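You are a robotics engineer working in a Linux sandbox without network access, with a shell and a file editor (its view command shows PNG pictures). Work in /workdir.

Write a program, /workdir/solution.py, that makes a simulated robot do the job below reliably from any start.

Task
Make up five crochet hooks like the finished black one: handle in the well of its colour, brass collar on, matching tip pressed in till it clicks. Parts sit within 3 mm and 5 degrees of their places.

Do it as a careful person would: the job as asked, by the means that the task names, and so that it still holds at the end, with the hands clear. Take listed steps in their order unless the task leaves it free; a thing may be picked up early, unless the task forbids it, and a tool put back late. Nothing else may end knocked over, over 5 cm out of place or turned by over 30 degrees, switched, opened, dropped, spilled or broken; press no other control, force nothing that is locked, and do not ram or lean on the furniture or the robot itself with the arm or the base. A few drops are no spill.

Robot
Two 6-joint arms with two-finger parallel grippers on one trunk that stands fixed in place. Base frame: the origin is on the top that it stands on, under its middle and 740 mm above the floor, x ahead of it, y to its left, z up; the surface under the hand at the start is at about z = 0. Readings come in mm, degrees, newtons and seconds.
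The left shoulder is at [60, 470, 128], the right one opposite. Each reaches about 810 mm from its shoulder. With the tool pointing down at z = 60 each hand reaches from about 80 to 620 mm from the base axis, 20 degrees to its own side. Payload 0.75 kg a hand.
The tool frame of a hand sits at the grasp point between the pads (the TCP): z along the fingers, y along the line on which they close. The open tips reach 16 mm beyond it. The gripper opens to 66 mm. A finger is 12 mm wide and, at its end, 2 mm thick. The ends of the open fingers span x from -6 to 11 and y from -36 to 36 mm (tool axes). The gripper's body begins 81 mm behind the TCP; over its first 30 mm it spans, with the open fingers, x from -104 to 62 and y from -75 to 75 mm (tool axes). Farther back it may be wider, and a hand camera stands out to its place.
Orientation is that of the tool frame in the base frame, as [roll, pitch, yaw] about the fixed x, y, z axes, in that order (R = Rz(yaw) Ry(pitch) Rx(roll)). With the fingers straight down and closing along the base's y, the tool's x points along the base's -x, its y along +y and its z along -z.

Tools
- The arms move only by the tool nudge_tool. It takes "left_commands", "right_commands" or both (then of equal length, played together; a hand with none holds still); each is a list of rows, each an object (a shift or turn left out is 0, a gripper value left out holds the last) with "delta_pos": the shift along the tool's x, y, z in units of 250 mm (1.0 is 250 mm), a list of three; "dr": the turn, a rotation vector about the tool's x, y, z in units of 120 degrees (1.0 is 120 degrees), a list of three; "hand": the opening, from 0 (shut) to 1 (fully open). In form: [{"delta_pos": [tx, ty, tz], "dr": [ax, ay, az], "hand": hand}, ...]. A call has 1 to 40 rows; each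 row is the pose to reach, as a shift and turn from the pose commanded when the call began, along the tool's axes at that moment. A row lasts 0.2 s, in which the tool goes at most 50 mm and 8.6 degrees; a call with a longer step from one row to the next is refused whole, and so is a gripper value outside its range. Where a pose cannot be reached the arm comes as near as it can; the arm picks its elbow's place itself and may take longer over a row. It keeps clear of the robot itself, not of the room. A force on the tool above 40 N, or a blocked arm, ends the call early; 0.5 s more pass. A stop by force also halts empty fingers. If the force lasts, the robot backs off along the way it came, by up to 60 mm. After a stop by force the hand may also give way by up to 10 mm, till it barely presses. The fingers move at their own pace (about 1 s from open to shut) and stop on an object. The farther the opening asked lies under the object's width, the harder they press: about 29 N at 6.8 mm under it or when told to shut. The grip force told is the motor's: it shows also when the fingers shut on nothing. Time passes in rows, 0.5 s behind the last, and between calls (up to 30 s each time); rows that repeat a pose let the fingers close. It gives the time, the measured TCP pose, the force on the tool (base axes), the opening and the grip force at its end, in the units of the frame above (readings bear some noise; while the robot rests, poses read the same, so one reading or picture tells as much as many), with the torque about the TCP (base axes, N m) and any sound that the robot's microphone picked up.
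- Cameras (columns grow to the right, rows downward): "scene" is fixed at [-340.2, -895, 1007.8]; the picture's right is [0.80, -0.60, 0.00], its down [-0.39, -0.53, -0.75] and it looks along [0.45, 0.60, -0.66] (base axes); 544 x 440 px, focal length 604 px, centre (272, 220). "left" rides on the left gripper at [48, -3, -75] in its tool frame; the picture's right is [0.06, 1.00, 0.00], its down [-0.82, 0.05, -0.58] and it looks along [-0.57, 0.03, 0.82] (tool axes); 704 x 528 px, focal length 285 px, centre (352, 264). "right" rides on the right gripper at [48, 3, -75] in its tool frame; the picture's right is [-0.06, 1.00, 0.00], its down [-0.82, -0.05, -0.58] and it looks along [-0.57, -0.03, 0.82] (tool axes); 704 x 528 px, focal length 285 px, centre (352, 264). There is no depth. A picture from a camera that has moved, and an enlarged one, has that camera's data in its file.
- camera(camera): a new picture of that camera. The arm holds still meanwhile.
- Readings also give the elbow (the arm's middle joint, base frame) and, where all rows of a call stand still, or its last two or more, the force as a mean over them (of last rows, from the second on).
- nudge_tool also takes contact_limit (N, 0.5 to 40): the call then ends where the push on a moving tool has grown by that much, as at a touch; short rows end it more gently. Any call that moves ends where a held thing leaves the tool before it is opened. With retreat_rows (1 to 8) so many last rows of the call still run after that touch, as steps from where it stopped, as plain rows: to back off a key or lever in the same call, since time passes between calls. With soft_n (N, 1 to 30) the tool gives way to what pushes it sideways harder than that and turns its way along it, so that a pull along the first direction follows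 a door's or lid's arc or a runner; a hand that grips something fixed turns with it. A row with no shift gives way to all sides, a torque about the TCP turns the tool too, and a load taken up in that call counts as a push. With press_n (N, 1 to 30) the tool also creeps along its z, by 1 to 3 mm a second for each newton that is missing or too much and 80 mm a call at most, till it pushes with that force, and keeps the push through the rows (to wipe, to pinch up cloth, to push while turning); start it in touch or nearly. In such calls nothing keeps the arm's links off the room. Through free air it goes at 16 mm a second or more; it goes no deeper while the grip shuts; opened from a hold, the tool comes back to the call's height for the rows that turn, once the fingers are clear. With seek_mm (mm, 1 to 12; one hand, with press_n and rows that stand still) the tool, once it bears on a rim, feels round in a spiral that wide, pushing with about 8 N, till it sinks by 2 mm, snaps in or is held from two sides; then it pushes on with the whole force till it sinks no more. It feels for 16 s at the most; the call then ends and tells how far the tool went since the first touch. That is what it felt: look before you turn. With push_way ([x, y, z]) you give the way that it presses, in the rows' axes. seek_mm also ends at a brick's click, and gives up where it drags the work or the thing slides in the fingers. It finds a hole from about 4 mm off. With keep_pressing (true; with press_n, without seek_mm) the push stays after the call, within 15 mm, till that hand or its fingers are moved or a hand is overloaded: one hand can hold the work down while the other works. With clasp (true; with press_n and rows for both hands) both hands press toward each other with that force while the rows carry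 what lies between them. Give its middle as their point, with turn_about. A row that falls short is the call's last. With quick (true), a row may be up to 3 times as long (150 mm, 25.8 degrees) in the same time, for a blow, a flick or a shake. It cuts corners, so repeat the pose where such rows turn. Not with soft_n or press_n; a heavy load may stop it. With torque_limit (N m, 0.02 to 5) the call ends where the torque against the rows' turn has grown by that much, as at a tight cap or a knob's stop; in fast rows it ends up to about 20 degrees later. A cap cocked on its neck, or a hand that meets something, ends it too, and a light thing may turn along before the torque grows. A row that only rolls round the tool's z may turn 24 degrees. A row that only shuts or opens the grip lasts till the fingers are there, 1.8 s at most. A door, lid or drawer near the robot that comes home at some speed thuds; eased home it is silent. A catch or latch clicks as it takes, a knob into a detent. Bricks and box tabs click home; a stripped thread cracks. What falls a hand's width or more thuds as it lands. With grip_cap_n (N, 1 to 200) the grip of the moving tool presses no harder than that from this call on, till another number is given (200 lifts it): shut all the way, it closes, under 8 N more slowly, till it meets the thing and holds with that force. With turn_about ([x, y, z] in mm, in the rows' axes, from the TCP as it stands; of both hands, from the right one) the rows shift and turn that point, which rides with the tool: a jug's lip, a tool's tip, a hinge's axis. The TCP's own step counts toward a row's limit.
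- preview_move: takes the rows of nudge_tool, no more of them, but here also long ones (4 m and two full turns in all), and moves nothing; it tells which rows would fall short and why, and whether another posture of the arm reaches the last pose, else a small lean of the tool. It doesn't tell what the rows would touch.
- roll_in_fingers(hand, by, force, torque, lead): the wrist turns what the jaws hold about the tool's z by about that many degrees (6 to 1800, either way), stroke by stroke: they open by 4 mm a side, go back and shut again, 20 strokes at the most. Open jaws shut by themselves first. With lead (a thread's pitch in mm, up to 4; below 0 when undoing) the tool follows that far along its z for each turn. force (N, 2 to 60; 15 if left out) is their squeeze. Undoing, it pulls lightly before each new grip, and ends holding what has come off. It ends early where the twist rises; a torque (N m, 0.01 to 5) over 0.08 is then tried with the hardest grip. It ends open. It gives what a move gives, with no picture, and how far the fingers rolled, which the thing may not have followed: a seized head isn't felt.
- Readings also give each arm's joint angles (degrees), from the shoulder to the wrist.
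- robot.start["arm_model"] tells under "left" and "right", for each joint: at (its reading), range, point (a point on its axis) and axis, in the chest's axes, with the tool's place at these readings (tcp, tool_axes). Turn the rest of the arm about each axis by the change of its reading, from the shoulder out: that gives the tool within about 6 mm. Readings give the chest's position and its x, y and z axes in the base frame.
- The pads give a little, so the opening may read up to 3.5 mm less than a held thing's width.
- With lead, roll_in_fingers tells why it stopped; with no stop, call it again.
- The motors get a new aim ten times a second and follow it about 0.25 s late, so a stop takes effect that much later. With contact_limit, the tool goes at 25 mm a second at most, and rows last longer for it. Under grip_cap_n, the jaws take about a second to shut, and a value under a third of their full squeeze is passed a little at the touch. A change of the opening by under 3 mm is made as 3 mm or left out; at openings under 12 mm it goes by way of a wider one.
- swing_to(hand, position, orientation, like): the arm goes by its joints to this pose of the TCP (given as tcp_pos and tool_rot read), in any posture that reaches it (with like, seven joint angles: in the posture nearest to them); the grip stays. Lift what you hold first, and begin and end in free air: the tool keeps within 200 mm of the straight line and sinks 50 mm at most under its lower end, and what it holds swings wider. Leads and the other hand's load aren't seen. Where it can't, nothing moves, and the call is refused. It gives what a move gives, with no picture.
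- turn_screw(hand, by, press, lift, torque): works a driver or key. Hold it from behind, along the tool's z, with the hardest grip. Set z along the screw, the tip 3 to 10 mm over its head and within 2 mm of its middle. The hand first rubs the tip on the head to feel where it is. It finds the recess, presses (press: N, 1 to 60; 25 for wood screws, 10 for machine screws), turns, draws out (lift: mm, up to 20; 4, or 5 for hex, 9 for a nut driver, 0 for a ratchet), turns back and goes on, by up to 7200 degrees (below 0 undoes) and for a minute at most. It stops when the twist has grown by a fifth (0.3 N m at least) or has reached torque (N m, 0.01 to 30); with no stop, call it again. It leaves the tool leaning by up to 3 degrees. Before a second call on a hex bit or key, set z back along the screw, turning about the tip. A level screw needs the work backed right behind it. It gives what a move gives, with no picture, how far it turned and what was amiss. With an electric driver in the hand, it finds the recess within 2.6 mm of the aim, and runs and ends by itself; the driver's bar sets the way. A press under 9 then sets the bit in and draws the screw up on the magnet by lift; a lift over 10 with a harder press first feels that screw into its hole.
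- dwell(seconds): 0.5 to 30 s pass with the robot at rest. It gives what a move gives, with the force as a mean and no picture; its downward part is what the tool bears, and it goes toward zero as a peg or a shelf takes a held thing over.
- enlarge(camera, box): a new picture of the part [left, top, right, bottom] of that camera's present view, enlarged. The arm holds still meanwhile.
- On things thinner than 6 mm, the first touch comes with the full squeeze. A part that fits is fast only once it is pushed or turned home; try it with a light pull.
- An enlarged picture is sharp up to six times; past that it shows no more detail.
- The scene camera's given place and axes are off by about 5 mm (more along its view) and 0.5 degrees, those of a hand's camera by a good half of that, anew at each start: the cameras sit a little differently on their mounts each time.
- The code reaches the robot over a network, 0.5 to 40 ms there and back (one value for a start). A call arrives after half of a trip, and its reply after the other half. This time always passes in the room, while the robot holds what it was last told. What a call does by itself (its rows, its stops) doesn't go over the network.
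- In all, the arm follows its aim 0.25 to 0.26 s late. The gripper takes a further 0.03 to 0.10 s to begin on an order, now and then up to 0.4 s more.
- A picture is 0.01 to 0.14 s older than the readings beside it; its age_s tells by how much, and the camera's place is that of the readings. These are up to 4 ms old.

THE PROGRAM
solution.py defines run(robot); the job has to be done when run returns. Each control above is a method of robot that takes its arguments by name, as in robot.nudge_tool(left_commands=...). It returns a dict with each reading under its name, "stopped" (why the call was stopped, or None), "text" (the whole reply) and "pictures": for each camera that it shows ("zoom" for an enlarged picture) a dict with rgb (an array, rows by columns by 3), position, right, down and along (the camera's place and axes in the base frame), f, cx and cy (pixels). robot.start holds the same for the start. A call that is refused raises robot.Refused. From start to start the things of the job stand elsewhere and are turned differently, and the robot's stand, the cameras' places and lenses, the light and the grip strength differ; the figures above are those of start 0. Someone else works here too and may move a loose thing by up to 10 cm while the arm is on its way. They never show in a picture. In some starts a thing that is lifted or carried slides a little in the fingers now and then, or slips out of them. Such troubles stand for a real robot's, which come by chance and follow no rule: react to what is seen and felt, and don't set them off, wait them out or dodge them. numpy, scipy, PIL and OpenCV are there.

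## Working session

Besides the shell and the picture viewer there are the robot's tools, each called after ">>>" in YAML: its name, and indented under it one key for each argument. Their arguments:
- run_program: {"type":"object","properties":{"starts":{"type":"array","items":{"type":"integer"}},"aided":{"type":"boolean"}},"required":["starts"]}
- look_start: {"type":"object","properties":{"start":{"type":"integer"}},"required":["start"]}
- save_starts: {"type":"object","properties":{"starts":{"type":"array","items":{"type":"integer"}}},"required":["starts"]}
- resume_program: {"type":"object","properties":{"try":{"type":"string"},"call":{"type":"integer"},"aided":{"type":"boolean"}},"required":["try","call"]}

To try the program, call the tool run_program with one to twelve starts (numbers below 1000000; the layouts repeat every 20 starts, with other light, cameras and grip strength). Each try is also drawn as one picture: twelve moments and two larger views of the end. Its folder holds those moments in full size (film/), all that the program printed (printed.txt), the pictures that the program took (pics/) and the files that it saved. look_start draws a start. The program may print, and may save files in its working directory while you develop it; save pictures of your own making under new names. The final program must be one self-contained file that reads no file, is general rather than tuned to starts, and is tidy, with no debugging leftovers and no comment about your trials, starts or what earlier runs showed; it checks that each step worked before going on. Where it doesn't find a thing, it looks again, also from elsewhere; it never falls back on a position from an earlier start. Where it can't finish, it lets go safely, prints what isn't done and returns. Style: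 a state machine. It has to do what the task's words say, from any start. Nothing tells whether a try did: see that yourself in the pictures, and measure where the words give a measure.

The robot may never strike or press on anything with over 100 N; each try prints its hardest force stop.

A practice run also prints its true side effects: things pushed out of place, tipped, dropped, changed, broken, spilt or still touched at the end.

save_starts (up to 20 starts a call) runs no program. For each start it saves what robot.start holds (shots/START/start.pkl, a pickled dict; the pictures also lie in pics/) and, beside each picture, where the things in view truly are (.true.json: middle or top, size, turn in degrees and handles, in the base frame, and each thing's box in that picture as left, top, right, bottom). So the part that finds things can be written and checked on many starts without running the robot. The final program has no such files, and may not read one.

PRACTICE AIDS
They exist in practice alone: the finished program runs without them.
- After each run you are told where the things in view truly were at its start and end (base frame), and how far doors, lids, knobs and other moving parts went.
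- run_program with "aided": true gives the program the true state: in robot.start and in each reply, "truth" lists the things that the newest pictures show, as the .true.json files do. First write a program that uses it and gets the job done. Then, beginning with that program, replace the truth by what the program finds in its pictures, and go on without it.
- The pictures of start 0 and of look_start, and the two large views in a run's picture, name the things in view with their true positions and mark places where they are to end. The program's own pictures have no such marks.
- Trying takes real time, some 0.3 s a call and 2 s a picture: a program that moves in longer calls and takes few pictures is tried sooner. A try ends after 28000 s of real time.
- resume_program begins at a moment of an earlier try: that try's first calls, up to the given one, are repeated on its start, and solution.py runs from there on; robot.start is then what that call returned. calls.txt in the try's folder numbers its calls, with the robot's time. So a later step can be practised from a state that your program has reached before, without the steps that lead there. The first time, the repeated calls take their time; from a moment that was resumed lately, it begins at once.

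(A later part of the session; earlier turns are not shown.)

```bash
cd /workdir; cat src/50_world.py
```

```text
# ---------------------------------------------------------------- what the robot knows

class World:
    """The arms, the fixtures and the parts; looks that update them, and moves among them."""

    def __init__(self, robot):
        self.robot, self.belief = robot, Belief()
        self.left, self.right = self.arms = [Arm(robot, side, self.belief) for side in ("left", "right")]
        self.stand = Stand(self.belief)
        self.rack = Fixture("handle board", (190, 170, BOARD_TOP), self.belief)
        self.tray = Fixture("tip board", (240, 190, BOARD_TOP), self.belief)
        self.fixtures = [self.stand, self.rack, self.tray]
        self.handles = {colour: Part("handle", colour) for colour in COLOURS}
        self.tips = {colour: Part("tip", colour) for colour in COLOURS}
        self.collars = [Part("collar", "brass") for _ in COLOURS]
        self.sample = [Part("handle", "black"), Part("tip", "black")]
        seat = self.stand.wells["black"] - WELL_DEPTH * UP
        for part in self.sample:
            part.holder, part.local = self.stand, pose(p=seat + SEATS[part.kind] * UP)
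        self.blanks = []  # places where something only looked like a part

    def parts(self):
        """The parts whose places are known."""
        every = [*self.handles.values(), *self.collars, *self.tips.values(), *self.sample]
        return [part for part in every if part.local is not None and getattr(part.holder, "found", True)]

    def floor(self, points):
        """The height of what is under the points: a fixture or the table."""
        return sum(fixture.top * fixture.covers(points) for fixture in self.fixtures if fixture.found)

    def face_tips(self):
        """Tips that stand as delivered have their notches along their board, by the side they are on."""
        tips = [tip for tip in self.tips.values() if tip.holder is self.tray]
        side = sum(tip.local[1, 3] for tip in tips)
        for tip in tips:
            tip.local, tip.facing_known = pose(spin(2, 0 if side > 0 else np.pi), tip.local[:3, 3]), True

    # ------------------------------------------------------------ looking

    def snap(self, arm):
        picture = self.robot.camera(camera=arm.side)["pictures"][arm.side]
        arm.read(camera_pose(picture) @ inverse(arm.read_mount))
        return Shot(picture, arm.place() @ arm.mount, arm.mount, arm.opening)

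    def zoom(self, arm, shot, points):
        """A picture of the points, enlarged to twice the size, from where the shot was taken."""
        half, pixels = shot.size // 4, shot.pixel(np.array(points))
        centre = np.clip((pixels.min(0) + pixels.max(0)) / 2, half, shot.size - half).astype(int)
        box = [*(centre - half).tolist(), *(centre + half).tolist()]
        picture = self.robot.enlarge(camera=arm.side, box=box)["pictures"]["zoom"]
        return Shot(picture, shot.T, arm.mount, arm.opening)

    def visible(self, shot, edges, but=None):
        """The edges (or points) that nothing hides, and that have nothing of their colour behind them."""
        edges = edges[shot.sees(edges[:, :3])]
        for part in self.parts():
            if part is not but and len(edges):
                alike = but is not None and but.kind == "tip" and part.colour == but.colour
                edges = edges[part.gap(part.place(), shot.eye, edges[:, :3], np.inf if alike else 1.0) > 0.7]
        return edges

    def landmarks(self, shot, fixture, T):
        """A fixture's edges that are seen from near and steeply enough to be measured."""
        edges = fixture.edges(T, shot.eye)
        rays = shot.eye - edges[:, :3]
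        return self.visible(shot, edges[norm(rays) ** 2 < 650 * rays[:, 2]])

    def align(self, arm, shot, fixture, guess, loose):
        """Fit the belief to a fixture's edges, starting from a guess of the fixture's place.

        Returns the share of the edges that fit, how surprising the fit is, and the new belief.
        """
        prior, cover, slots = self.belief.mean.copy(), self.belief.cover.copy(), fixture.slots
        mean = prior.copy()
        mean[slots] = guess
        if loose:
            prior[slots] = guess
        cover[slots, slots] += np.square([60, 60, 0.4] if loose else [0.15, 0.15, 0.001])
        information = np.linalg.inv(cover)
        for reach in (10, 7, 4, 2, 2):
            tool, T = arm.place(mean), fixture.place(mean)
            shot.T = tool @ arm.mount
            edges = self.landmarks(shot, fixture, T)
            if len(edges) < 12:
                return 0.0, 0.0, None
            offset, seen, gain = shot.match(edges, reach)
            H = -rigid_gain(edges[:, :3], gain, tool[:3, 3]) @ arm.sensitivity(mean)
            H[:, slots] = rigid_gain(edges[:, :3], gain, T[:3, 3])[:, [0, 1, 5]]
            step, total = robust_step(H[seen], offset[seen], information, prior - mean, reach)
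            mean += step
        share = np.mean(seen & (np.abs(offset - H @ step) < 0.9))
        if not fixture.found:
            share *= min(1.0, len(edges) / (0.7 * len(fixture.edges(T, shot.eye))))
        if fixture is self.stand and loose:
            dots = [(self.visible(shot, carry(T, [fixture.dots[colour]])), colour) for colour in COLOURS]
            wrong = [not shot.shows(dot, colour, 0.05)[0] for dot, colour in dots if len(dot)]
            share *= sum(wrong) <= 0.3 * len(wrong)
        return share, (mean - prior) @ information @ (mean - prior), (mean, np.linalg.inv(total))

    def guesses(self, shot, fixture, centre, half):
        """The best places (x, y, yaw) for a fixture in a rectangle of the table."""
        def best(centre, shifts, yaws, gap, stride):
            for yaw in yaws:
                edges = fixture.edges(pose(spin(2, yaw), [*centre, 0]), shot.eye)[::stride]
                score = shot.sweep(edges, shifts, gap)
                yield score.max(), np.r_[centre + shifts[score.argmax(), :2], yaw]

        turn = 360 if fixture is self.stand else 180
        rough = sorted(best(centre, grid(*half, 8), np.arange(0, turn, 5) * DEG, 8, 2), key=lambda r: -r[0])
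        fine = [max(best(g[:2], grid(15, 15, 2.5), g[2] + np.arange(-4, 5, 2) * DEG, 4, 1), key=lambda r: r[0])
                for _, g in rough[:4]]
        return [g for _, g in sorted(fine, key=lambda r: -r[0])]

    def fix(self, arm, shot, fixture, search=None):
        """Update the belief from a fixture in a shot; `search` is a rectangle to find it in."""
        known = self.belief.mean[fixture.slots]
        period = 2 * np.pi if fixture is self.stand else np.pi
        done = False
        shot.T = arm.place() @ arm.mount
        for guess in [known] if search is None else self.guesses(shot, fixture, *search)[:2]:
            guess[2] -= period * np.round((guess[2] - known[2]) / period)
            for loose in (False, True)[not fixture.found:]:
                share, surprise, belief = self.align(arm, shot, fixture, guess, loose)
                done = share > (0.85 if not fixture.found else 0.7 if loose else 0.6) and surprise < 35
                self.note('fix', arm.side, fixture.name, loose, share, surprise, guess)
                if done:
                    self.belief.mean, self.belief.cover = belief
                    fixture.found = True
                    break
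            if done:
                break
        shot.T = arm.place() @ arm.mount
        return done

    def note(self, *a):
        pass

    def look(self, arm):
        shot = self.snap(arm)
        counts = [(len(self.landmarks(shot, f, f.place())), f) for f in self.fixtures if f.found]
        for count, fixture in sorted(counts, key=lambda c: -c[0]):
            if count >= 20:
                self.fix(arm, shot, fixture) or self.fix(arm, shot, fixture, (fixture.place()[:2, 3], (130, 130)))
        return shot

    def fit(self, shot, part, T, frame, spread, reaches):
        """Fit a part's pose to a shot, from T, with a prior spread of twists in a frame.

        Returns the pose, the share of the visible edges that fit, and their number (-1 if it is hidden).
        """
        change, fitted = np.zeros(6), T
        information = np.diag(1 / np.square(spread))
        floor = self.floor(carry(T, part.length / 2 * UP))
        for reach in reaches:
            edges = part.edges(fitted, shot.eye)
            edges = self.visible(shot, edges[edges[:, 2] > floor - 0.3], but=part)
            if len(edges) < 8:
                return T, 0.0, -1
            offset, seen, gain = shot.match(edges, reach)
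            H = rigid_gain(edges[:, :3], gain, carry(frame, change[:3])) @ np.kron(np.eye(2), frame[:3, :3])
            step, _ = robust_step(H[seen], offset[seen], information, -change, reach)
            change = change + step
            fitted = frame @ twist(change) @ inverse(frame) @ T
        good = seen & (np.abs(offset - H @ step) < 0.5 * reach)
        self.note('fit', shot, part, edges, offset, good, change)
        return fitted, good.mean(), good.sum()

    def coloured(self, shot, part, T):
        points = self.visible(shot, part.skin(T, shot.eye), but=part)
        return len(points) > 0 and shot.shows(points, part.colour, 0.12 if part.kind == "collar" else 0.22).mean() > 0.55

    def resting(self, part, fixture, lying):
        """The poses that a loose part can have on a fixture or on the table (None), over the origin."""
        top = fixture.top if fixture else 0.0
        sunk = {("handle", self.rack): [13, 0], ("handle", self.stand): [WELL_DEPTH], ("tip", self.tray): [STEM]}
        depths = sunk.get((part.kind, fixture), [] if part.kind == "tip" else [0])
        turns = np.arange(0, 180 if part.kind == "collar" else 360, 10) * DEG if lying else []
        return ([pose(p=(top - depth) * UP) for depth in depths]
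                + [pose(spin(2, turn), top * UP) @ part.on_side() for turn in turns])

    def free(self, part, points):
        """For each of the points, whether the part could be there, or something else explains the place."""
        taken = [other.middle() for other in self.parts() if other.holder not in self.arms] + self.blanks
        if self.stand.found:
            marks = [*self.stand.dots.values(), *(self.stand.wells.values() if part.kind == "collar" else [])]
            taken += list(carry(self.stand.place(), marks))
        return (norm(points[:, None, :2] - np.reshape(taken, (-1, 3))[:, :2]) > 13).all(1)

    def fit_resting(self, shot, part, T, shift, reaches):
        """Fit the pose of a part that stands or lies on something; it may be off by about `shift`."""
        if T[2, 2] > 0.8:
            T = pose(aligning(T[:3, 2], UP) @ T[:3, :3], T[:3, 3])
            pivot, spread = T[:3, 3], [shift, shift, 0.4, 0.012, 0.012, 0.001]
        else:
            pivot, spread = carry(T, part.length / 2 * UP), [shift, shift, 0.4, 0.012, 0.012, 0.04 * shift]
        fitted, share, count = self.fit(shot, part, T, pose(p=pivot), spread, reaches)
        return shifted(fitted, (pivot - carry(fitted @ inverse(T), pivot)) * UP), share, count

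    def hunt(self, shot, part, centre, half, on=None):
        """Look for a part in a square, standing or lying anywhere, or only standing on one fixture.

        Notes its place and returns True if it is found.
        """
        found, cell = [], grid(24, 24, 1.5)
        for tile, fixture in itertools.product(grid(half + 24, half + 24, 48) + [*centre[:2], 0],
                                               [on] if on else [None, *self.fixtures]):
            top = fixture.top if fixture else 0.0
            points = tile + cell + (top + 8) * UP
            room = fixture.covers(points) if fixture else self.floor(points) == 0
            if not room.any() or not shot.sees(points[::40]).any():
                continue
            room &= self.free(part, points)
            for there in self.resting(part, fixture, not on and shot.shows(points, part.colour, 0.12).any()):
                edges = part.edges(shifted(there, tile), shot.eye)
                edges = edges[edges[:, 2] > top - 0.3]
                score = shot.sweep(edges, cell, 1.5) / len(edges) * room
                T = shifted(there, tile + cell[score.argmax()])
                if score.max() > 0.08 and self.coloured(shot, part, T):
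                    found.append((score.max(), T, fixture))
        results = []
        for score, T, fixture in sorted(found, key=lambda f: -f[0])[:12]:
            T, share, count = self.fit_resting(shot, part, T, 3.0, (8, 5, 3, 3) if shot.focal > 400 else (4, 3, 2, 2))
            if share > 0.62 and count >= 12 and self.free(part, carry(T, [part.length / 2 * UP]))[0]:
                results.append((share + score + 0.25 * (T[2, 3] < self.floor(T[:3, 3]) - 5), T, fixture))
        if results:
            part.put(*max(results, key=lambda r: r[0])[1:])
            self.note('found', part, part.middle(), part.place()[:3, 2], [round(float(r[0]), 2) for r in results])
        return bool(results)

    def refit(self, shot, part, shift):
        """Measure a resting part anew. Returns False if the picture shows that it is not there."""
        reaches = (16, 10, 6, 4, 3) if shot.focal > 400 else (8, 5, 3, 2, 2)
        T, share, count = self.fit_resting(shot, part, part.place(), shift, reaches)
        if share > 0.48:
            part.put(T, part.holder)
        return share > 0.48 or count < 0

    def refit_held(self, shot, part, pads, fresh):
        """Measure how a part sits between the pads, where it may have slid or tilted."""
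        T = part.place()
        spread = np.array([2, 0.5, 2, 0.01, {"handle": 0.08, "collar": 0.03, "tip": 0.04}[part.kind], 0.01])
        best = 0.4 if fresh else self.fit(shot, part, T, pads, spread / 100, (3,))[1]
        if best > 0.7:
            return
        best, slides = max(best + 0.1, 0.5), (0, 5, -5, 10) + (15, 20, 25) * (part.kind != "collar")
        for tilt, slide in itertools.product((0, 10, -10, 20, -20, 30, -30), slides):
            start = pads @ pose(spin(1, tilt * DEG)) @ inverse(pads) @ T @ pose(p=-slide * UP)
            fitted, share, count = self.fit(shot, part, start, pads, spread, (20, 12, 7, 4, 3))
            merit = share * min(count / 14, 1) - 0.002 * (abs(tilt) + abs(slide))
            if merit > best:
                best = merit
                part.put(fitted, part.holder)
            if best > 0.8:
                break

    def find_notch(self, shot, tip):
        """Measure which way the notch of a tip faces, from the sharp steps along its outline."""
        T, radius = tip.place(), tip.width / 2
        eye, turns = bearing(carry(inverse(T), shot.eye)), np.arange(-180, 180, 1.5) * DEG
        across = unit(np.gradient(NOTCH * [radius, 1], axis=0)[:, ::-1] * [1, -1]) / [radius, 1]
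        tones = []
        for gap in (-0.6, -0.2, 0.2, 0.6):
            half = NOTCH + gap * across
            angle, height = np.r_[half, half * [-1, 1]].T[..., None, None]
            angle, height = angle + turns[:, None], height + np.linspace(-1.5, 1.5, 7)
            points = np.stack(np.broadcast_arrays(radius * np.cos(angle), radius * np.sin(angle), height), -1)
            tones.append(np.log(sample(shot.rgb, shot.pixel(carry(T, points))) + 12))
        steps = norm(np.diff(tones, axis=0))
        sharp = np.nan_to_num(2.5 * steps[1] - 1.25 * (steps[0] + steps[2])).clip(0, 1)
        score = (sharp * np.clip(4 * np.cos(angle - eye) - 1, 0, 1)).sum(0).max(1)
        turn = turns[score.argmax()]
        rival = score[np.cos(turns - turn) < np.cos(12 * DEG)].max()
        self.note('notch', tip, turn / DEG, score.max(), rival, eye / DEG)
        if score.max() > max(5.0, 1.3 * rival):
            if abs(turn) > 5 * DEG or not tip.facing_known:
                tip.local = tip.local @ pose(spin(2, turn))
            tip.facing_known = True
        elif not tip.facing_known:
            tip.local = tip.local @ pose(spin(2, eye + np.pi))

    # ------------------------------------------------------------ moving

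    def clearance(self, arm, postures, opening, held=None, but=(), other_arm=True):
        """The least distance from the arm to anything else, for each posture."""
        centres, radii = arm.balls(postures, opening, held)
        other = self.arms[arm is self.left]
        others, sizes = other.balls(other.q[None], other.opening)
        balls = [np.c_[others[0], sizes]] * other_arm + [[(0, 0, z, 60) for z in range(0, 600, 60)]]
        balls += [part.balls(part.place()) for part in self.parts() if part.holder is not arm and part not in but]
        balls = np.vstack(balls)
        flat = centres.reshape(-1, 3)
        squares = (flat ** 2).sum(1)[:, None] - 2 * flat @ balls[:, :3].T + (balls[:, :3] ** 2).sum(1)
        gap = np.minimum((np.sqrt(np.abs(squares)) - balls[:, 3]).min(1), flat[:, 2])
        for fixture in self.fixtures:
            if fixture.found:
                outside = np.abs(carry(inverse(fixture.place()), flat)) - fixture.size * [0.5, 0.5, 1]
                gap = np.minimum(gap, norm(np.maximum(outside, 0)))
        return (gap.reshape(len(postures), -1) - radii).min(1)

    def travel(self, arm, T, opening=None):
        """Take the hand to T on a way that keeps clear of everything."""
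        arm.sync()
        chain, start, goal = arm.chain, arm.q, arm.reach(T)
        held = arm.held and arm.held.balls(arm.held.local)
        width = max(arm.opening, opening or 0)

        def raised(q, height, inward=0.0):
            there = shifted(chain.forward(q), height * UP - inward * spin(2, q[0])[:, 0])
            return np.clip(chain.solve(there), np.minimum(chain.LOW, q), np.maximum(chain.HIGH, q))

        ends = [chain.forward(q) for q in (start, goal)]
        room = self.clearance(arm, np.array([start, goal]), width, held)

        def cost(a, b):
            length = norm(chain.forward(a)[:3, 3] - chain.forward(b)[:3, 3]) + 60 * np.abs(a - b).max()
            if length < 1:
                return 0.0, np.inf
            postures = np.linspace(a, b, int(length / 12) + 2)
            tcp = chain.links(postures)[4]
            need = np.min([r + 0.3 * norm(tcp - end[:3, 3]) for r, end in zip(room, ends)], 0).clip(max=28)
            gap = self.clearance(arm, postures, width, held)
            return length + 40 + 60 * np.maximum(need - gap, 0).max() + 2000 * (gap.min() < min(3, *room) - 1), gap.min()

        lifts = (0, 30, 65, 105, 150)
        ups, downs = ([raised(q, h) if h else q for h in lifts] for q in (start, goal))
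        up_costs, down_costs = [cost(start, q)[0] for q in ups], [cost(q, goal)[0] for q in downs]
        best, way = np.inf, None
        for detour in (None, (40, 0), (40, 110), (0, -90), (110, 110)):
            for i, j in sorted(np.ndindex(5, 5), key=lambda p: up_costs[p[0]] + down_costs[p[1]]):
                middle = [ups[i], downs[j]]
                if detour:
                    middle.insert(1, raised((ups[i] + downs[j]) / 2, *detour))
                total = up_costs[i] + down_costs[j]
                if total + norm(chain.forward(ups[i])[:3, 3] - chain.forward(downs[j])[:3, 3]) < best:
                    total += sum(cost(a, b)[0] for a, b in zip(middle, middle[1:]))
                    if total < best:
                        best, way = total, middle + [goal]
            if best < 1800:
                break
        self.note('travel', arm.side, best, room)
        if best > 3000:
            raise Trouble("no clear way")
        if not arm.follow(way, opening=opening):
            raise Trouble("the arm was stopped on its way")
```

```bash
cd /workdir; sed -n 1,290p src/60_job.py
```

```text
# ---------------------------------------------------------------- the job

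PAD = np.array([2.9, 0.0, 11.0])  # where the pads hold a part, in the tool frame
DEPTHS = {"handle": WELL_DEPTH, "collar": 12.0, "tip": STEM}  # from a part's mouth down to its seat
CATCH = 4.3  # how far above its seat a tip rests before it is pressed
FLIP = pose(spin(0, np.pi), 12 * UP)  # a collar is the same from either end
TURNS = np.arange(0, 360, 15) * DEG
SURVEY = ((290, 150), (290, -450), (290, -130), (290, -290), (290, 10), (290, 290), (380, -450),
          (380, -130), (380, 150), (200, -130), (200, -400), (200, 150))
TABLE = tuple(itertools.product((140, 300, 460), range(-660, 530, 170)))
PATIENCE = 10  # setbacks with one part before it is left alone


class Goal:
    """Where a part goes: its seat on a fixture, how deep that lies, and its hook unless it is only parked."""

    def __init__(self, fixture, seat, depth, colour=None):
        self.fixture, self.seat, self.depth, self.colour = fixture, np.array(seat, float), depth, colour

    def place(self, turn=0.0):
        return self.fixture.place() @ pose(spin(2, turn), self.seat)

    def point(self):
        return self.place()[:3, 3]

    def turns(self, part):
        """How a part may be turned about its axis here: the notches all face like the black one."""
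        return TURNS[:1] if self.colour and part.kind == "tip" else TURNS


class Move:
    """One transfer: an arm takes a part with a grasp (the tool's pose in the part's frame) to a goal."""

    def __init__(self, arm, part, grasp, goal, cost):
        self.arm, self.part, self.grasp, self.goal, self.cost = arm, part, grasp, goal, cost
        self.opening = part.width + 17
        self.turn, self.tries = 0.0, 0


def grasps(part, lean):
    """The grasps all round a part in which the fingers lean by so many degrees from its axis."""
    return [pose(R, part.hold * UP - R @ PAD) for R in pointing(TURNS, lean * DEG)]


class Job:
    """The state machine. Each state is a method that returns the next state."""

    def __init__(self, robot):
        self.robot, self.world = robot, World(robot)
        self.hooks = {colour: {} for colour in COLOURS}
        self.spares = {kind: [] for kind in SEATS}  # places where parts have stood
        self.spots = iter(SURVEY)
        self.move, self.known_strains = None, {}
        self.troubles = 0

    def run(self):
        state = self.start
        while state:
            try:
                self.world.note('STATE', state.__name__, self.move and (self.move.arm.side, str(self.move.part)))
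                state = state()
            except (Trouble, self.robot.Refused) as trouble:
                print(f"{state.__name__}: {trouble}")
                self.world.note('TROUBLE', trouble)
                self.troubles += 1
                state = self.recover if self.troubles < 60 else self.finish

    # ------------------------------------------------------------ states

    def start(self):
        """Find each camera's place on its hand."""
        for arm in self.world.arms:
            arm.mount, share = calibrate_mount(self.robot.start["pictures"][arm.side], arm.read_mount, arm.opening)
            self.world.note('mount', share)
        return self.choose

    def survey(self):
        """Look from the next spot for the stand and the two boards, and for the parts on a board."""
        world, spot = self.world, next(self.spots, None)
        if spot is None:
            print("not found:", ", ".join(fixture.name for fixture in world.fixtures if not fixture.found))
            return self.finish
        arm, shot = self.look_at(spot)
        for fixture in (world.stand, world.tray, world.rack):
            if fixture.found or not world.fix(arm, shot, fixture, (np.array(spot), (130, 170))):
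                continue
            if fixture is not world.stand:
                centre = fixture.place()[:3, 3]
                close = world.zoom(arm, shot, [centre + 40 * UP])
                for part in self.missing():
                    if self.home(part) is fixture:
                        world.hunt(close, part, centre, 130, fixture)
            if fixture is world.tray:
                world.face_tips()
        return self.choose

    def search(self):
        """Look for a missing part where it was last, or else at the next nearest spot of the table."""
        world, part = self.world, self.missing()[0]
        last = (self.home(part).place()[:3, 3] if part.last is None else part.last)[:2]
        spots = [last, *sorted(TABLE, key=lambda spot: norm(spot - last))]
        part.searches += 1
        if part.searches > len(spots):
            print(f"cannot find the {part}")
            part.setbacks = PATIENCE
        else:
            spot = spots[part.searches - 1]
            arm, shot = self.look_at(spot)
            world.hunt(world.zoom(arm, shot, [[*spot, 0]]), part, spot, 130)
        return self.choose

    def choose(self):
        """Plan the next transfer: first the handles, then the collars, then the tips."""
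        self.move, self.known_strains = None, {}
        if not all(fixture.found for fixture in self.world.fixtures):
            return self.survey
        if self.missing():
            return self.search
        for kind in SEATS:
            moves = []
            for part, goal in self.tasks(kind):
                moves += self.options(part, goal)
                if moves and kind != "handle":
                    break
            if moves:
                self.move = move = min(moves, key=lambda m: m.cost)
                self.world.note('plan', move.arm.side, move.part, move.goal.colour, move.cost, move.grasp[:3, 2])
                return self.approach
        return self.finish

    def approach(self):
        """Bring the open fingers around the part, measuring it on the way down."""
        world, move = self.world, self.move
        arm, part = move.arm, move.part
        self.make_room(arm)
        top = part.length - part.hold + 5 if part.upright() else 15
        world.travel(arm, shifted(part.place() @ move.grasp, (top + 35) * UP), move.opening)
        for height in (top + 8, 6, 0):
            shot = world.look(arm)
            close = world.zoom(arm, shot, part.ends()) if part.kind == "tip" else shot
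            if not world.refit(close, part, 3.0):
                part.lose()
                if not world.hunt(shot, part, part.last, 110):
                    world.blanks.append(part.last)
                raise Trouble(f"the {part} is not where it was")
            arm.settle(shifted(part.place() @ move.grasp, height * UP), PAD, 2.5 if height else 1.0)
        return self.take

    def take(self):
        """Shut the fingers and lift the part clear. A tip that is in its handle already is pressed again."""
        world, move = self.world, self.move
        arm, part = move.arm, move.part
        arm.grip(0)
        if not part.width - 4 < arm.opening < part.width + 1.5:
            arm.grip(move.opening)
            raise Trouble(f"missed the {part}")
        spares = self.spares[part.kind]
        if part.holder is self.home(part) and part.upright():
            if all(norm(spare.seat - part.local[:3, 3]) > 15 for spare in spares):
                spares.append(Goal(part.holder, part.local[:3, 3], max(round(BOARD_TOP - part.local[2, 3], 1), 0)))
        local = inverse(arm.place()) @ part.place()
        local = local @ FLIP if local[2, 2] > 0 else local
        R = aligning(local[:3, 2], local[:3, 2] * [1, 0, 1]) @ local[:3, :3]
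        part.holder, part.local = arm, pose(R, carry(local, part.hold * UP) * [1, 0, 1] - part.hold * R[:, 2])
        arm.held, arm.heard, world.blanks = part, [], []
        if part.pressings:
            return self.press
        if not arm.rise(32):
            raise Trouble(f"could not lift the {part}")
        self.measure_held(fresh=True)
        return self.carry

    def carry(self):
        """Take the part over its mouth, or to a spare place if the way it is held does not suit."""
        move = self.move
        arm, part = move.arm, move.part
        grasp = inverse(part.local)
        suits = not move.goal.colour or part.facing_known or part.setbacks > 4
        for goal in [move.goal] * suits + self.free_spares(part):
            cost, turn = min((self.strain(arm, part, goal.place(turn), grasp, 0), turn) for turn in goal.turns(part))
            if cost < np.inf:
                part.setbacks += goal is not move.goal
                move.goal, move.turn = goal, turn
                self.world.travel(arm, self.over_seat(goal.depth + 42))
                return self.line_up
        return self.lay_down

    def line_up(self):
        """Come down in steps to just over the mouth, measuring the part and the mouth."""
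        world, move = self.world, self.move
        arm, part, goal = move.arm, move.part, move.goal
        for height in (20, 7):
            before = part.local
            close = self.measure_held()
            change = inverse(before) @ part.local
            if norm(change[:3, 3]) > 6 or norm(rotation_vector(change[:3, :3])) > 5 * DEG:
                raise Trouble(f"the {part} has moved in the fingers")
            handle = self.handle_below()
            if handle and not world.refit(close, handle, 0.4):
                raise Trouble(f"cannot see the {handle}")
            arm.settle(self.over_seat(goal.depth + height), part.local[:3, 3], 1.5)
        world.look(arm)
        return self.enter if goal.depth > 3 else self.insert

    def enter(self):
        """Step down into the mouth. A part that lands on the rim is lifted and aimed anew, in a spiral."""
        move = self.move
        arm, part, depth = move.arm, move.part, move.goal.depth
        aside = 0.35 * np.sqrt(max(move.tries - 1, 0)) * spin(2, 2.4 * move.tries)[:, 0]
        arm.settle(shifted(self.over_seat(depth + 2), aside), part.local[:3, 3], 0.6, 6)
        push = 0
        for _ in range(8):
            self.world.note('left', part.place()[:3, 3] - self.seat(), 'enter', push, part.place()[:2, 2] / DEG)
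            if self.height() < depth - 3.5:
                return self.insert
            if push > (6 if self.height() < depth - 1.7 else 0):
                break
            push += 3 * (not self.sink(np.clip(10 / arm.firmness(), 2.5, 6.5), aside, push))
        move.tries += 1
        if move.tries % 12 == 0:
            raise Trouble(f"the {part} does not go in")
        again = move.tries % 2
        arm.rise(depth + (7 if again else 30) - self.height())
        return self.enter if again else self.line_up

    def insert(self):
        """Lower the part to its seat, or a tip to its catch, pressing lightly where it sticks."""
        arm, part = self.move.arm, self.move.part
        catches = part.kind == "tip" and self.move.goal.colour
        rest, push, aside = CATCH if catches else 0.4, 0, self.aside()
        for _ in range(24):
            left = self.height() - rest
            if left < 1 or push > 13:
                break
            step = min(left, 2.5 if push else np.clip(14 / arm.firmness(), 3.0, 7.0))
            push = max(push - 3, 0) if self.sink(step, aside, push) else push + 3
            self.world.note('left', part.place()[:3, 3] - self.seat(), push, part.place()[:2, 2] / DEG)
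        if self.height() > rest + 4:
            raise Trouble(f"the {part} is stuck on its way in")
        return self.press if catches else self.release

    def press(self):
        """Push the tip straight down, harder and harder, until it snaps in."""
        arm, part = self.move.arm, self.move.part
        aside = self.aside()
        part.pressings += 1
        for push in (8, 12, 15, 18, 21, 24, 27, 27):
            if self.snapped() or self.height() < -12:
                break
            self.sink(1.0, aside, push)
            self.world.note('pressed', push, part.place()[:3, 3] - self.seat(), part.place()[:2, 2] / DEG, arm.heard)
        return self.release

    def release(self):
        """Open the fingers and draw the hand up clear of the part."""
        move = self.move
        arm, part, goal = move.arm, move.part, move.goal
        loose = part.kind == "tip" and goal.colour and not self.snapped()
        there = pose(goal.place(move.turn)[:3, :3], self.seat() + CATCH * bool(loose) * UP)
        arm.relax()
        arm.grip(move.opening - 3)
        arm.held = None
        part.put(there, goal.fixture)
        arm.rise(part.length - part.hold + 25)
        return self.check

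    def check(self):
        """See that the part sits in its place. A tip must also have snapped in."""
        world, move = self.world, self.move
        arm, part, goal = move.arm, move.part, move.goal
        shot = world.zoom(arm, world.look(arm), part.ends())
        if not world.refit(shot, part, 1.0 if goal.depth else 3.0) and not self.snapped():
            part.lose()
            raise Trouble(f"the {part} is not in its place")
        if goal.colour and part.kind == "tip" and not self.snapped():
            if part.pressings < 3:
                raise Trouble(f"the {part} has not snapped in")
            print(f"no snap was heard from the {part}")
        if goal.colour:
            self.hooks[goal.colour][part.kind], part.fitted = part, True
        return self.choose

    def recover(self):
        """Get clear of the trouble, see what the hand still holds, and go on from there."""
        move = self.move
        if not move:
            for arm in self.world.arms:
                arm.rise(max(0, 230 - arm.place()[2, 3]))
            return self.choose
```

```bash
cd /workdir; sed -n 290,520p src/60_job.py; cat dev/dbg.py dev/build.sh dev/load.py dev/sum.py dev/ed.py
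```

```text
            return self.choose
        arm, part = move.arm, move.part
        part.setbacks += 1
        if arm.held:
            arm.grip(0)
            over_mouth = norm(self.aside()) < 5 and self.height() < move.goal.depth + 25
            if self.snapped() or not self.holds(arm) and over_mouth:
                return self.release
            if not self.holds(arm):
                arm.held = None
                part.lose()
            elif part.pressings:
                return self.release
        if not arm.held:
            self.move = None
        arm.rise(np.clip(200 - arm.place()[2, 3], 0, 35))
        if not arm.held:
            return self.choose
        self.measure_held()
        return self.carry if part.setbacks < PATIENCE and move.tries < 24 else self.lay_down

    def lay_down(self):
        """Set the part in hand down on a clear spot of the table, to be taken anew."""
        part = self.move.part
        self.let_go(self.move.arm)
        raise Trouble(f"had to lay the {part} down")

    def finish(self):
        """Let go, take the hands clear and say what is not done."""
        for arm in self.world.arms:
            try:
                if arm.held:
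                    self.let_go(arm)
                self.park(arm)
            except (Trouble, self.robot.Refused) as trouble:
                print(f"the {arm.side} hand is not parked: {trouble}")
        for colour, hook in self.hooks.items():
            for kind in SEATS:
                if kind not in hook:
                    print(f"not done: the {kind} of the {colour} hook")

    # ------------------------------------------------------------ planning

    def home(self, part):
        return self.world.rack if part.kind == "handle" else self.world.tray

    def missing(self):
        parts = (*self.world.handles.values(), *self.world.tips.values(), *self.world.collars)
        return [part for part in parts if part.local is None and part.setbacks < PATIENCE]

    def free_spares(self, part):
        others = [other.place()[:3, 3] for other in self.world.parts() if other.holder not in self.world.arms]
        return [spare for spare in self.spares[part.kind] if norm(np.array(others) - spare.point()).min() > 15]

    def tasks(self, kind):
        """The parts of a kind that can go on next, each with its goal."""
        world = self.world
        for colour, hook in reversed(self.hooks.items()):
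            if len(hook) == list(SEATS).index(kind):
                seat = world.stand.wells[colour] + (SEATS[kind] - WELL_DEPTH) * UP
                for part in {"handle": [world.handles[colour]], "collar": world.collars, "tip": [world.tips[colour]]}[kind]:
                    if not part.fitted and part.setbacks < PATIENCE:
                        yield part, Goal(world.stand, seat, DEPTHS[kind], colour)

    def options(self, part, goal):
        """The moves that take a part to its goal, or to a spare place from where it can get there."""
        arms = self.world.arms
        moves = [move for arm in arms for move in self.plan(arm, part, part.place(), goal)]
        for spare in self.free_spares(part) if min([m.cost for m in moves] + [np.inf]) > 7 else []:
            onward = [move.cost for arm in arms for move in self.plan(arm, part, spare.place(), goal)]
            for arm in arms if onward else []:
                for move in self.plan(arm, part, part.place(), spare):
                    move.cost += 6 + min(onward)
                    moves.append(move)
        return moves

    def plan(self, arm, part, T, goal):
        """The easiest move, if there is any, by which an arm takes a part from pose T to the goal."""
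        if max(norm(point[:2] - arm.chain.shoulder[:2]) for point in (T[:3, 3], goal.point())) > 760:
            return []
        if T[2, 2] > 0.8:
            leans = (0, 12, 22, 30, 36) if part.kind == "handle" else (0, 12, 22)
        else:
            leans = (-45, 45, -55, 55) if part.kind == "handle" or not goal.colour else ()
        ends = [np.eye(4), FLIP] if part.kind == "collar" else [np.eye(4)]
        best = []
        for lean in leans:
            if best and 2 * (lean / 22) ** 2 > best[0].cost:
                break
            takes = np.array([self.strains(arm, part, T @ end, lean) for end in ends])
            if takes.min() < np.inf:
                sets = self.strains(arm, part, goal.place(), lean)
                costs = takes + (sets.min() if len(goal.turns(part)) > 1 else sets + 0.7 * np.cos(TURNS))
                end, turn = np.unravel_index(costs.argmin(), costs.shape)
                if costs.min() < (best[0].cost if best else np.inf):
                    best = [Move(arm, part, ends[end] @ grasps(part, lean)[turn], goal, costs.min())]
        return best

    def strains(self, arm, part, T, lean):
        key = arm.side, part.kind, part.width, T.tobytes(), lean
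        if key not in self.known_strains:
            self.known_strains[key] = np.array([self.strain(arm, part, T, grasp) for grasp in grasps(part, lean)])
        return self.known_strains[key]

    def strain(self, arm, part, T, grasp, margin=1):
        """How awkward it is to work with a grasp on a part at pose T; infinite if it can't be done."""
        world, tool = self.world, T @ grasp
        if tool[2, 2] > -0.4 or abs(tool[2, 1]) > 0.15:
            return np.inf
        postures = np.array([arm.posture(shifted(tool, height * UP)) for height in (0, 14, 30, 48, 68)])
        if min(arm.chain.slack(q) for q in postures) < (margin - 1) * 4 * DEG:
            return np.inf
        near = [other for other in world.parts() if other is part or norm(other.place()[:2, 3] - T[:2, 3]) < 8]
        gap = world.clearance(arm, postures, part.width + 17, but=near, other_arm=False)
        if gap[0] < 2 * margin - 1.5 or gap[1:].min() < 3 * margin + 1:
            return np.inf
        elbow, (roll, pitch, turn) = postures[:, 2].min() / DEG, np.abs(postures[0, 3:]) / DEG
        lean = angle_between(grasp[:3, 2], -UP) / DEG
        along_stand = world.stand.covers(T[:3, 3]) * (tool[:3, 1] @ world.stand.place()[:3, 1]) ** 4
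        return (max(0, 14 - gap[1:].min()) * 0.6 + (max(0, 60 - elbow) / 14) ** 2 + (roll / 45) ** 2
                + max(0, 35 - pitch) / 8 + (turn / 110) ** 2 + (lean / 22) ** 2 + 2 * along_stand)

    # ------------------------------------------------------------ shared moves

    def look_at(self, spot):
        """Look down on a spot of the table with the nearer hand."""
        world = self.world
        arm = world.left if spot[1] > 0 else world.right
        heading = bearing(np.array(spot) - arm.chain.shoulder[:2])
        for back in range(0, 400, 20):
            T = pose(pointing(heading, min(back, 150) / 10 * DEG), [*spot, 260] - back * spin(2, heading)[:, 0])
            if arm.chain.slack(arm.posture(T)) > 0:
                break
        self.make_room(arm)
        world.travel(arm, T, arm.FULL_OPENING)
        return arm, world.look(arm)

    def park(self, arm):
        home = arm.chain.shoulder * [0, 1.1, 0] + [330, 0, 270]
        if norm(arm.place()[:3, 3] - home) > 40:
            self.world.travel(arm, pose(pointing(0), home))

    def make_room(self, arm):
        self.park(self.world.arms[arm is self.world.left])

    def let_go(self, arm):
        """Lower what a hand holds onto a clear spot of the table until it rests, then open and rise."""
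        world, part = self.world, arm.held
        spots = [pose(pointing(angle), arm.chain.shoulder * [1, 1, 0] + reach * spin(2, angle)[:, 0] + 30 * UP)
                 for angle in np.arange(-60, 61, 10) * DEG for reach in (250, 320, 390)]
        room = world.clearance(arm, np.array([arm.reach(shifted(T, 110 * UP)) for T in spots]), 40,
                               [(0, 0, 60, 40), (0, 0, 110, 30)])
        spot = max(zip(spots, room), key=lambda s: min(s[1], 0) - 0.02 * norm(s[0][:2, 3] - [300, -150]))[0]
        world.travel(arm, shifted(spot, 110 * UP))
        for _ in range(24):
            height = arm.place()[2, 3]
            if not arm.rise(-6) or height - arm.place()[2, 3] < 2:
                break
        arm.relax()
        arm.grip(part.width + 17)
        arm.held = None
        part.lose()
        arm.rise(80)

    # ------------------------------------------------------------ the part in hand

    @staticmethod
    def holds(arm):
        return arm.opening > 1.5

    def snapped(self):
        move = self.move
        return move.part.kind == "tip" and any("snap" in sound or "click" in sound for sound in move.arm.heard)

    def handle_below(self):
        part, goal = self.move.part, self.move.goal
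        return self.hooks[goal.colour]["handle"] if goal.colour and part.kind != "handle" else None

    def seat(self):
        """Where the foot of the part in hand is to end."""
        handle, goal = self.handle_below(), self.move.goal
        return handle.ends()[1] - goal.depth * UP if handle else goal.point()

    def height(self):
        return self.move.part.place()[2, 3] - self.seat()[2]

    def aside(self):
        return (self.move.part.place()[:3, 3] - self.seat()) * [1, 1, 0]

    def over_seat(self, height):
        """The tool's pose that has the part in hand upright, at a height over its seat.

        A collar or a tip is lowered by the shoulder alone, so it starts with a lean that this undoes.
        """
        move, axis = self.move, UP
        if move.part.kind != "handle":
            out = (self.seat() - move.arm.chain.shoulder) * [1, 1, 0]
            axis = UP - out * (min(height, move.goal.depth + 2) - 3) / (out @ out)
        R = aligning(UP, axis) @ move.goal.place(move.turn)[:3, :3]
        return pose(R, self.seat() + height * UP) @ inverse(move.part.local)

    def sink(self, step, aside, push):
        """Lower the part by a step, keeping its foot so far aside from the seat. False if it stalls."""
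        arm, part, height = self.move.arm, self.move.part, self.height()
        joints = (1, 1, 1, 1, 1, 1) if part.kind == "handle" else (1, 1, 0, 1, 1, 0)
        free = arm.inch(shifted(self.over_seat(height - step), aside), part.local[:3, 3], push, joints)
        if not self.holds(arm) or not free:
            raise Trouble(f"the hand with the {part} was stopped")
        return height - self.height() > 0.3 * step

    def measure_held(self, fresh=False):
        """Measure how the part sits in the fingers. Returns the enlarged shot."""
        world, arm, part = self.world, self.move.arm, self.move.part
        if not self.holds(arm):
            raise Trouble(f"lost the {part}")
        foot, top = part.ends()
        close = world.zoom(arm, world.look(arm), [foot + 30 * unit(foot - top), top])
        world.refit_held(close, part, arm.place() @ pose(p=PAD), fresh)
        if part.kind == "tip":
            world.find_notch(close, part)
        world.note('held', part, carry(part.local, part.hold * UP), part.local[:3, 2])
        return close


def run(robot):
    Job(robot).run()


# ---- dev hooks
import pickle, time, os
np.set_printoptions(suppress=True, precision=2, linewidth=200)
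_LOG = open('log.txt', 'w')
_N = [0]
_LAST = {'shot': None, 'im': None, 'name': None}
def L(*a):
    print(*[round(float(x), 2) if isinstance(x, (float, np.floating)) else x for x in a], file=_LOG, flush=True)
def _flush():
    if _LAST.pop('dirty', None): cv2.imwrite(_LAST['name'], _LAST['im'])
def _canvas(shot):
    if _LAST['shot'] is not shot:
        _flush()
        _N[0] += 1
        _LAST.update(shot=shot, name='v%04d.jpg' % shot.call, im=cv2.resize(np.clip(shot.rgb[:, :, ::-1], 0, 255).astype('uint8'), None, fx=1.5, fy=1.5, interpolation=cv2.INTER_CUBIC))
    return _LAST['im']
def _dots(shot, P, col):
    im = _canvas(shot)
    for p in shot.pixel(P): cv2.circle(im, tuple(np.clip((p + 0.5) * 1.5 * 8 - 4, -1e5, 1e5).astype(int).tolist()), 8, col, -1, cv2.LINE_AA, 3)
def _note(self, kind, *a):
    if kind == 'fit':
        shot, part, edges, offset, good, change = a
        _dots(shot, edges[good, :3], (0, 255, 0)); _dots(shot, edges[~good, :3], (0, 0, 255))
        _LAST['dirty'] = True
        L('   fit', _LAST['name'], part, 'share', good.mean(), len(good), 'bias', np.median(offset), change[:3], change[3:] / DEG)
    else:
        L('  ', kind, *a)
World.note = _note
_send = Arm.send
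def _dsend(self, aims, opening=None, **o):
    r = _send(self, aims, opening, **o); rep = self.reply
    L('    mv', self.side[0], 't', rep['time'], 'n', len(aims), 'at', self.place()[:3, 3], 'lag', (self.q - self.chain.solve(self.aim)) / DEG, 'F', np.array(rep[self.side + '_wrist_force']), 'w', self.opening, rep[self.side + '_grasp_force'], o or '', rep['stopped'] or '', [l for l in rep['text'].split('\n') if 'sound' in l or 'click' in l or 'heard' in l] or '')
    if o or not r: L('    TEXT', rep['text'][:400].replace('\n', ' | '), [k for k in rep if not k.startswith(('left_', 'right_', 'chest'))])
    return r
Arm.send = _dsend
import sys, types
_core = sys.modules['core'] = types.ModuleType('core')
for _k, _c in list(globals().items()):
    if isinstance(_c, type) and _c.__module__ == __name__: _c.__module__ = 'core'; setattr(_core, _k, _c)
class _P(pickle.Pickler):
    def persistent_id(self, o): return 'robot' if o is _JOB[0].robot else None
_JOB = []; _CALLS = [0]; _ONLY = None
def _dump(name, extra=None):
    job = _JOB[0]; saved = [a.reply for a in job.world.arms]
    for a in job.world.arms: a.reply = {k: v for k, v in a.reply.items() if k != 'pictures'}
    def plain(o):
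        return o
    with open(name, 'wb') as f: _P(f).dump((job, extra))
    for a, r in zip(job.world.arms, saved): a.reply = r
class _Counted:
    def __init__(self, robot): self._r = robot; self.start = robot.start; self.Refused = robot.Refused
    def __getattr__(self, name):
        f = getattr(self._r, name)
        def call(*a, **k):
            _CALLS[0] += 1; r = f(*a, **k)
            if r.get('truth'): _TRUTH.append((_CALLS[0], r['truth']))
            if r.get('pictures'):
                _LAST['pic'] = _CALLS[0]; _LAST['arg'] = k
                _LAST['raw'] = {kk: v for kk, v in list(r['pictures'].values())[0].items() if kk != 'rgb'}
            return r
        return call
_TRUTH = []
_shot_init = Shot.__init__
def _dshot(self, picture, *a, **k):
    _shot_init(self, picture, *a, **k); self.call = _CALLS[0]
Shot.__init__ = _dshot
_fit = World.fit
def _dfit(self, shot, part, T, *a, **k):
    if _LAST.get('dumped') is not shot:
        _LAST['dumped'] = shot
        _dump('s%04d.pkl' % shot.call, dict(T=shot.T, focal=shot.focal, centre=shot.centre, fingers=shot.fingers, png=cv2.imencode('.png', shot.rgb.astype('uint8'))[1], part=part, state=_LAST.get('state')))
    return _fit(self, shot, part, T, *a, **k)
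World.fit = _dfit
_look = World.look
def _dlook(self, arm):
    shot = _look(self, arm); _LAST['dumped'] = shot
    _dump('s%04d.pkl' % shot.call, dict(T=shot.T, focal=shot.focal, centre=shot.centre, fingers=shot.fingers, png=cv2.imencode('.png', shot.rgb.astype('uint8'))[1], part=None, state=_LAST.get('state')))
    return shot
World.look = _dlook
_note0 = World.note
def _note1(self, kind, *a):
    if kind == 'STATE':
        _LAST['state'] = a[0]; a = a + ('call', _CALLS[0])
        if a[0] in ('choose', 'carry', 'insert', 'recover'): _dump('j%04d.pkl' % _CALLS[0], a[0])
    _note0(self, kind, *a)
World.note = _note1
def _run(robot):
    job = Job(_Counted(robot)); _JOB.append(job)
    if _ONLY: job.hooks = {c: {} for c in _ONLY}
    job.run()
def run(robot):
    try: _run(robot)
    finally: _flush(); pickle.dump(_TRUTH, open('truth.pkl', 'wb'))
#!/bin/bash
# usage: build.sh [suffix files...]
cd /workdir; cat src/[0-9]*.py "$@" > solution.py; python3 -c "import ast;ast.parse(open('solution.py').read())"; cat src/[0-9]*.py > dev/core.py
python3 dev/lint.py dev/core.py
import sys, pickle; sys.path.insert(0, '/workdir/dev')
from core import *
np.set_printoptions(suppress=True, precision=2, linewidth=200)
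class U(pickle.Unpickler):
    def persistent_load(self, p): return None
def load(path):
    job, x = U(open(path, 'rb')).load()
    if not isinstance(x, dict): return job, x
    shot = Shot(dict(rgb=cv2.imdecode(x['png'], 1), f=x['focal'], cx=x['centre'][0] + .5, cy=x['centre'][1] + .5), x['T']); shot.fingers = x['fingers']
    return job, shot, x['part'], x['state']
def draw(shot, sets, name='/tmp/a.png', k=1.5):
    im = cv2.resize(np.clip(shot.rgb[:, :, ::-1], 0, 255).astype('uint8'), None, fx=k, fy=k, interpolation=cv2.INTER_CUBIC)
    for P, col in sets:
        for p in shot.pixel(P[:, :3]): cv2.circle(im, tuple(np.clip((p + 0.5) * k * 8 - 4, -1e5, 1e5).astype(int).tolist()), 8, col, -1, cv2.LINE_AA, 3)
    if name: cv2.imwrite(name, im)
    return im
import sys,re,glob
import numpy as np
# one line per start: transfers with entering tries; s = snap, ! = thud; {..} = in-hand change before contact
for d in sorted(glob.glob('/workdir/runs/%s_start*' % sys.argv[1])):
    out=[]; cur=None; st=None
    for l in open(d+'/log.txt'):
        m=re.search(r"STATE (\w+) (?:\('(\w)\w+', '(\w)\w+ (\w)\w+'\)|None) call (\d+)",l)
        if m:
            st=m[1]
            if st=='approach': cur=[m[2]+':'+m[3]+m[4].upper(),0,'']; out.append(cur); held=None
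            if st=='search': out.append(['?',1,''])
            if cur and st=='enter': cur[1]+=1
        elif cur and "heard: snap" in l and 's' not in cur[2]: cur[2]+='s'
        elif cur and "heard: thud" in l and '!' not in cur[2]: cur[2]+='!'
        elif 'TROUBLE' in l: out.append(['<'+l.split('TROUBLE')[1].strip()[:70]+'>',1,''])
        elif cur and l.strip().startswith('held'):
            a=[np.array(x.split(),float) for x in re.findall(r'\[(.*?)\]',l)]
            if cur[1]==0 and np.abs(a[0]-(np.array([2.9,0,10.5]) if held is None else held)).max()>(4 if held is None else 2): cur[2]+='{%.0f,%.0f}'%(a[0][0],a[0][2])
            held=a[0]
        elif cur and l.strip().startswith('notch'):
            v=list(map(float,l.split()[3:]))
            if v[1]<=max(5,1.3*v[2]): cur[2]+='~'
            elif abs(v[0])>5: cur[2]+='{%.0fdeg}'%v[0]
    print(d.split('_')[-1],' '.join(a+('x%d'%b if b!=1 else '')+c for a,b,c in out))
"""Checked edits: from ed import *; with F('60') as f: f.r(old, new); f.between(start, end, new)"""
import glob
class F:
    def __init__(self, key): self.p = key if '/' in key else glob.glob('/workdir/src/%s*' % key)[0]
    def __enter__(self): self.s = open(self.p).read(); return self
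    def __exit__(self, t, *a):
        if t is None: open(self.p, 'w').write(self.s)
    def r(self, old, new, n=1):
        assert self.s.count(old) == n, (self.s.count(old), old); self.s = self.s.replace(old, new)
    def between(self, a, b, new):
        i = self.s.index(a); j = self.s.index(b, i + 1) if b else len(self.s); self.s = self.s[:i] + new + self.s[j:]
```

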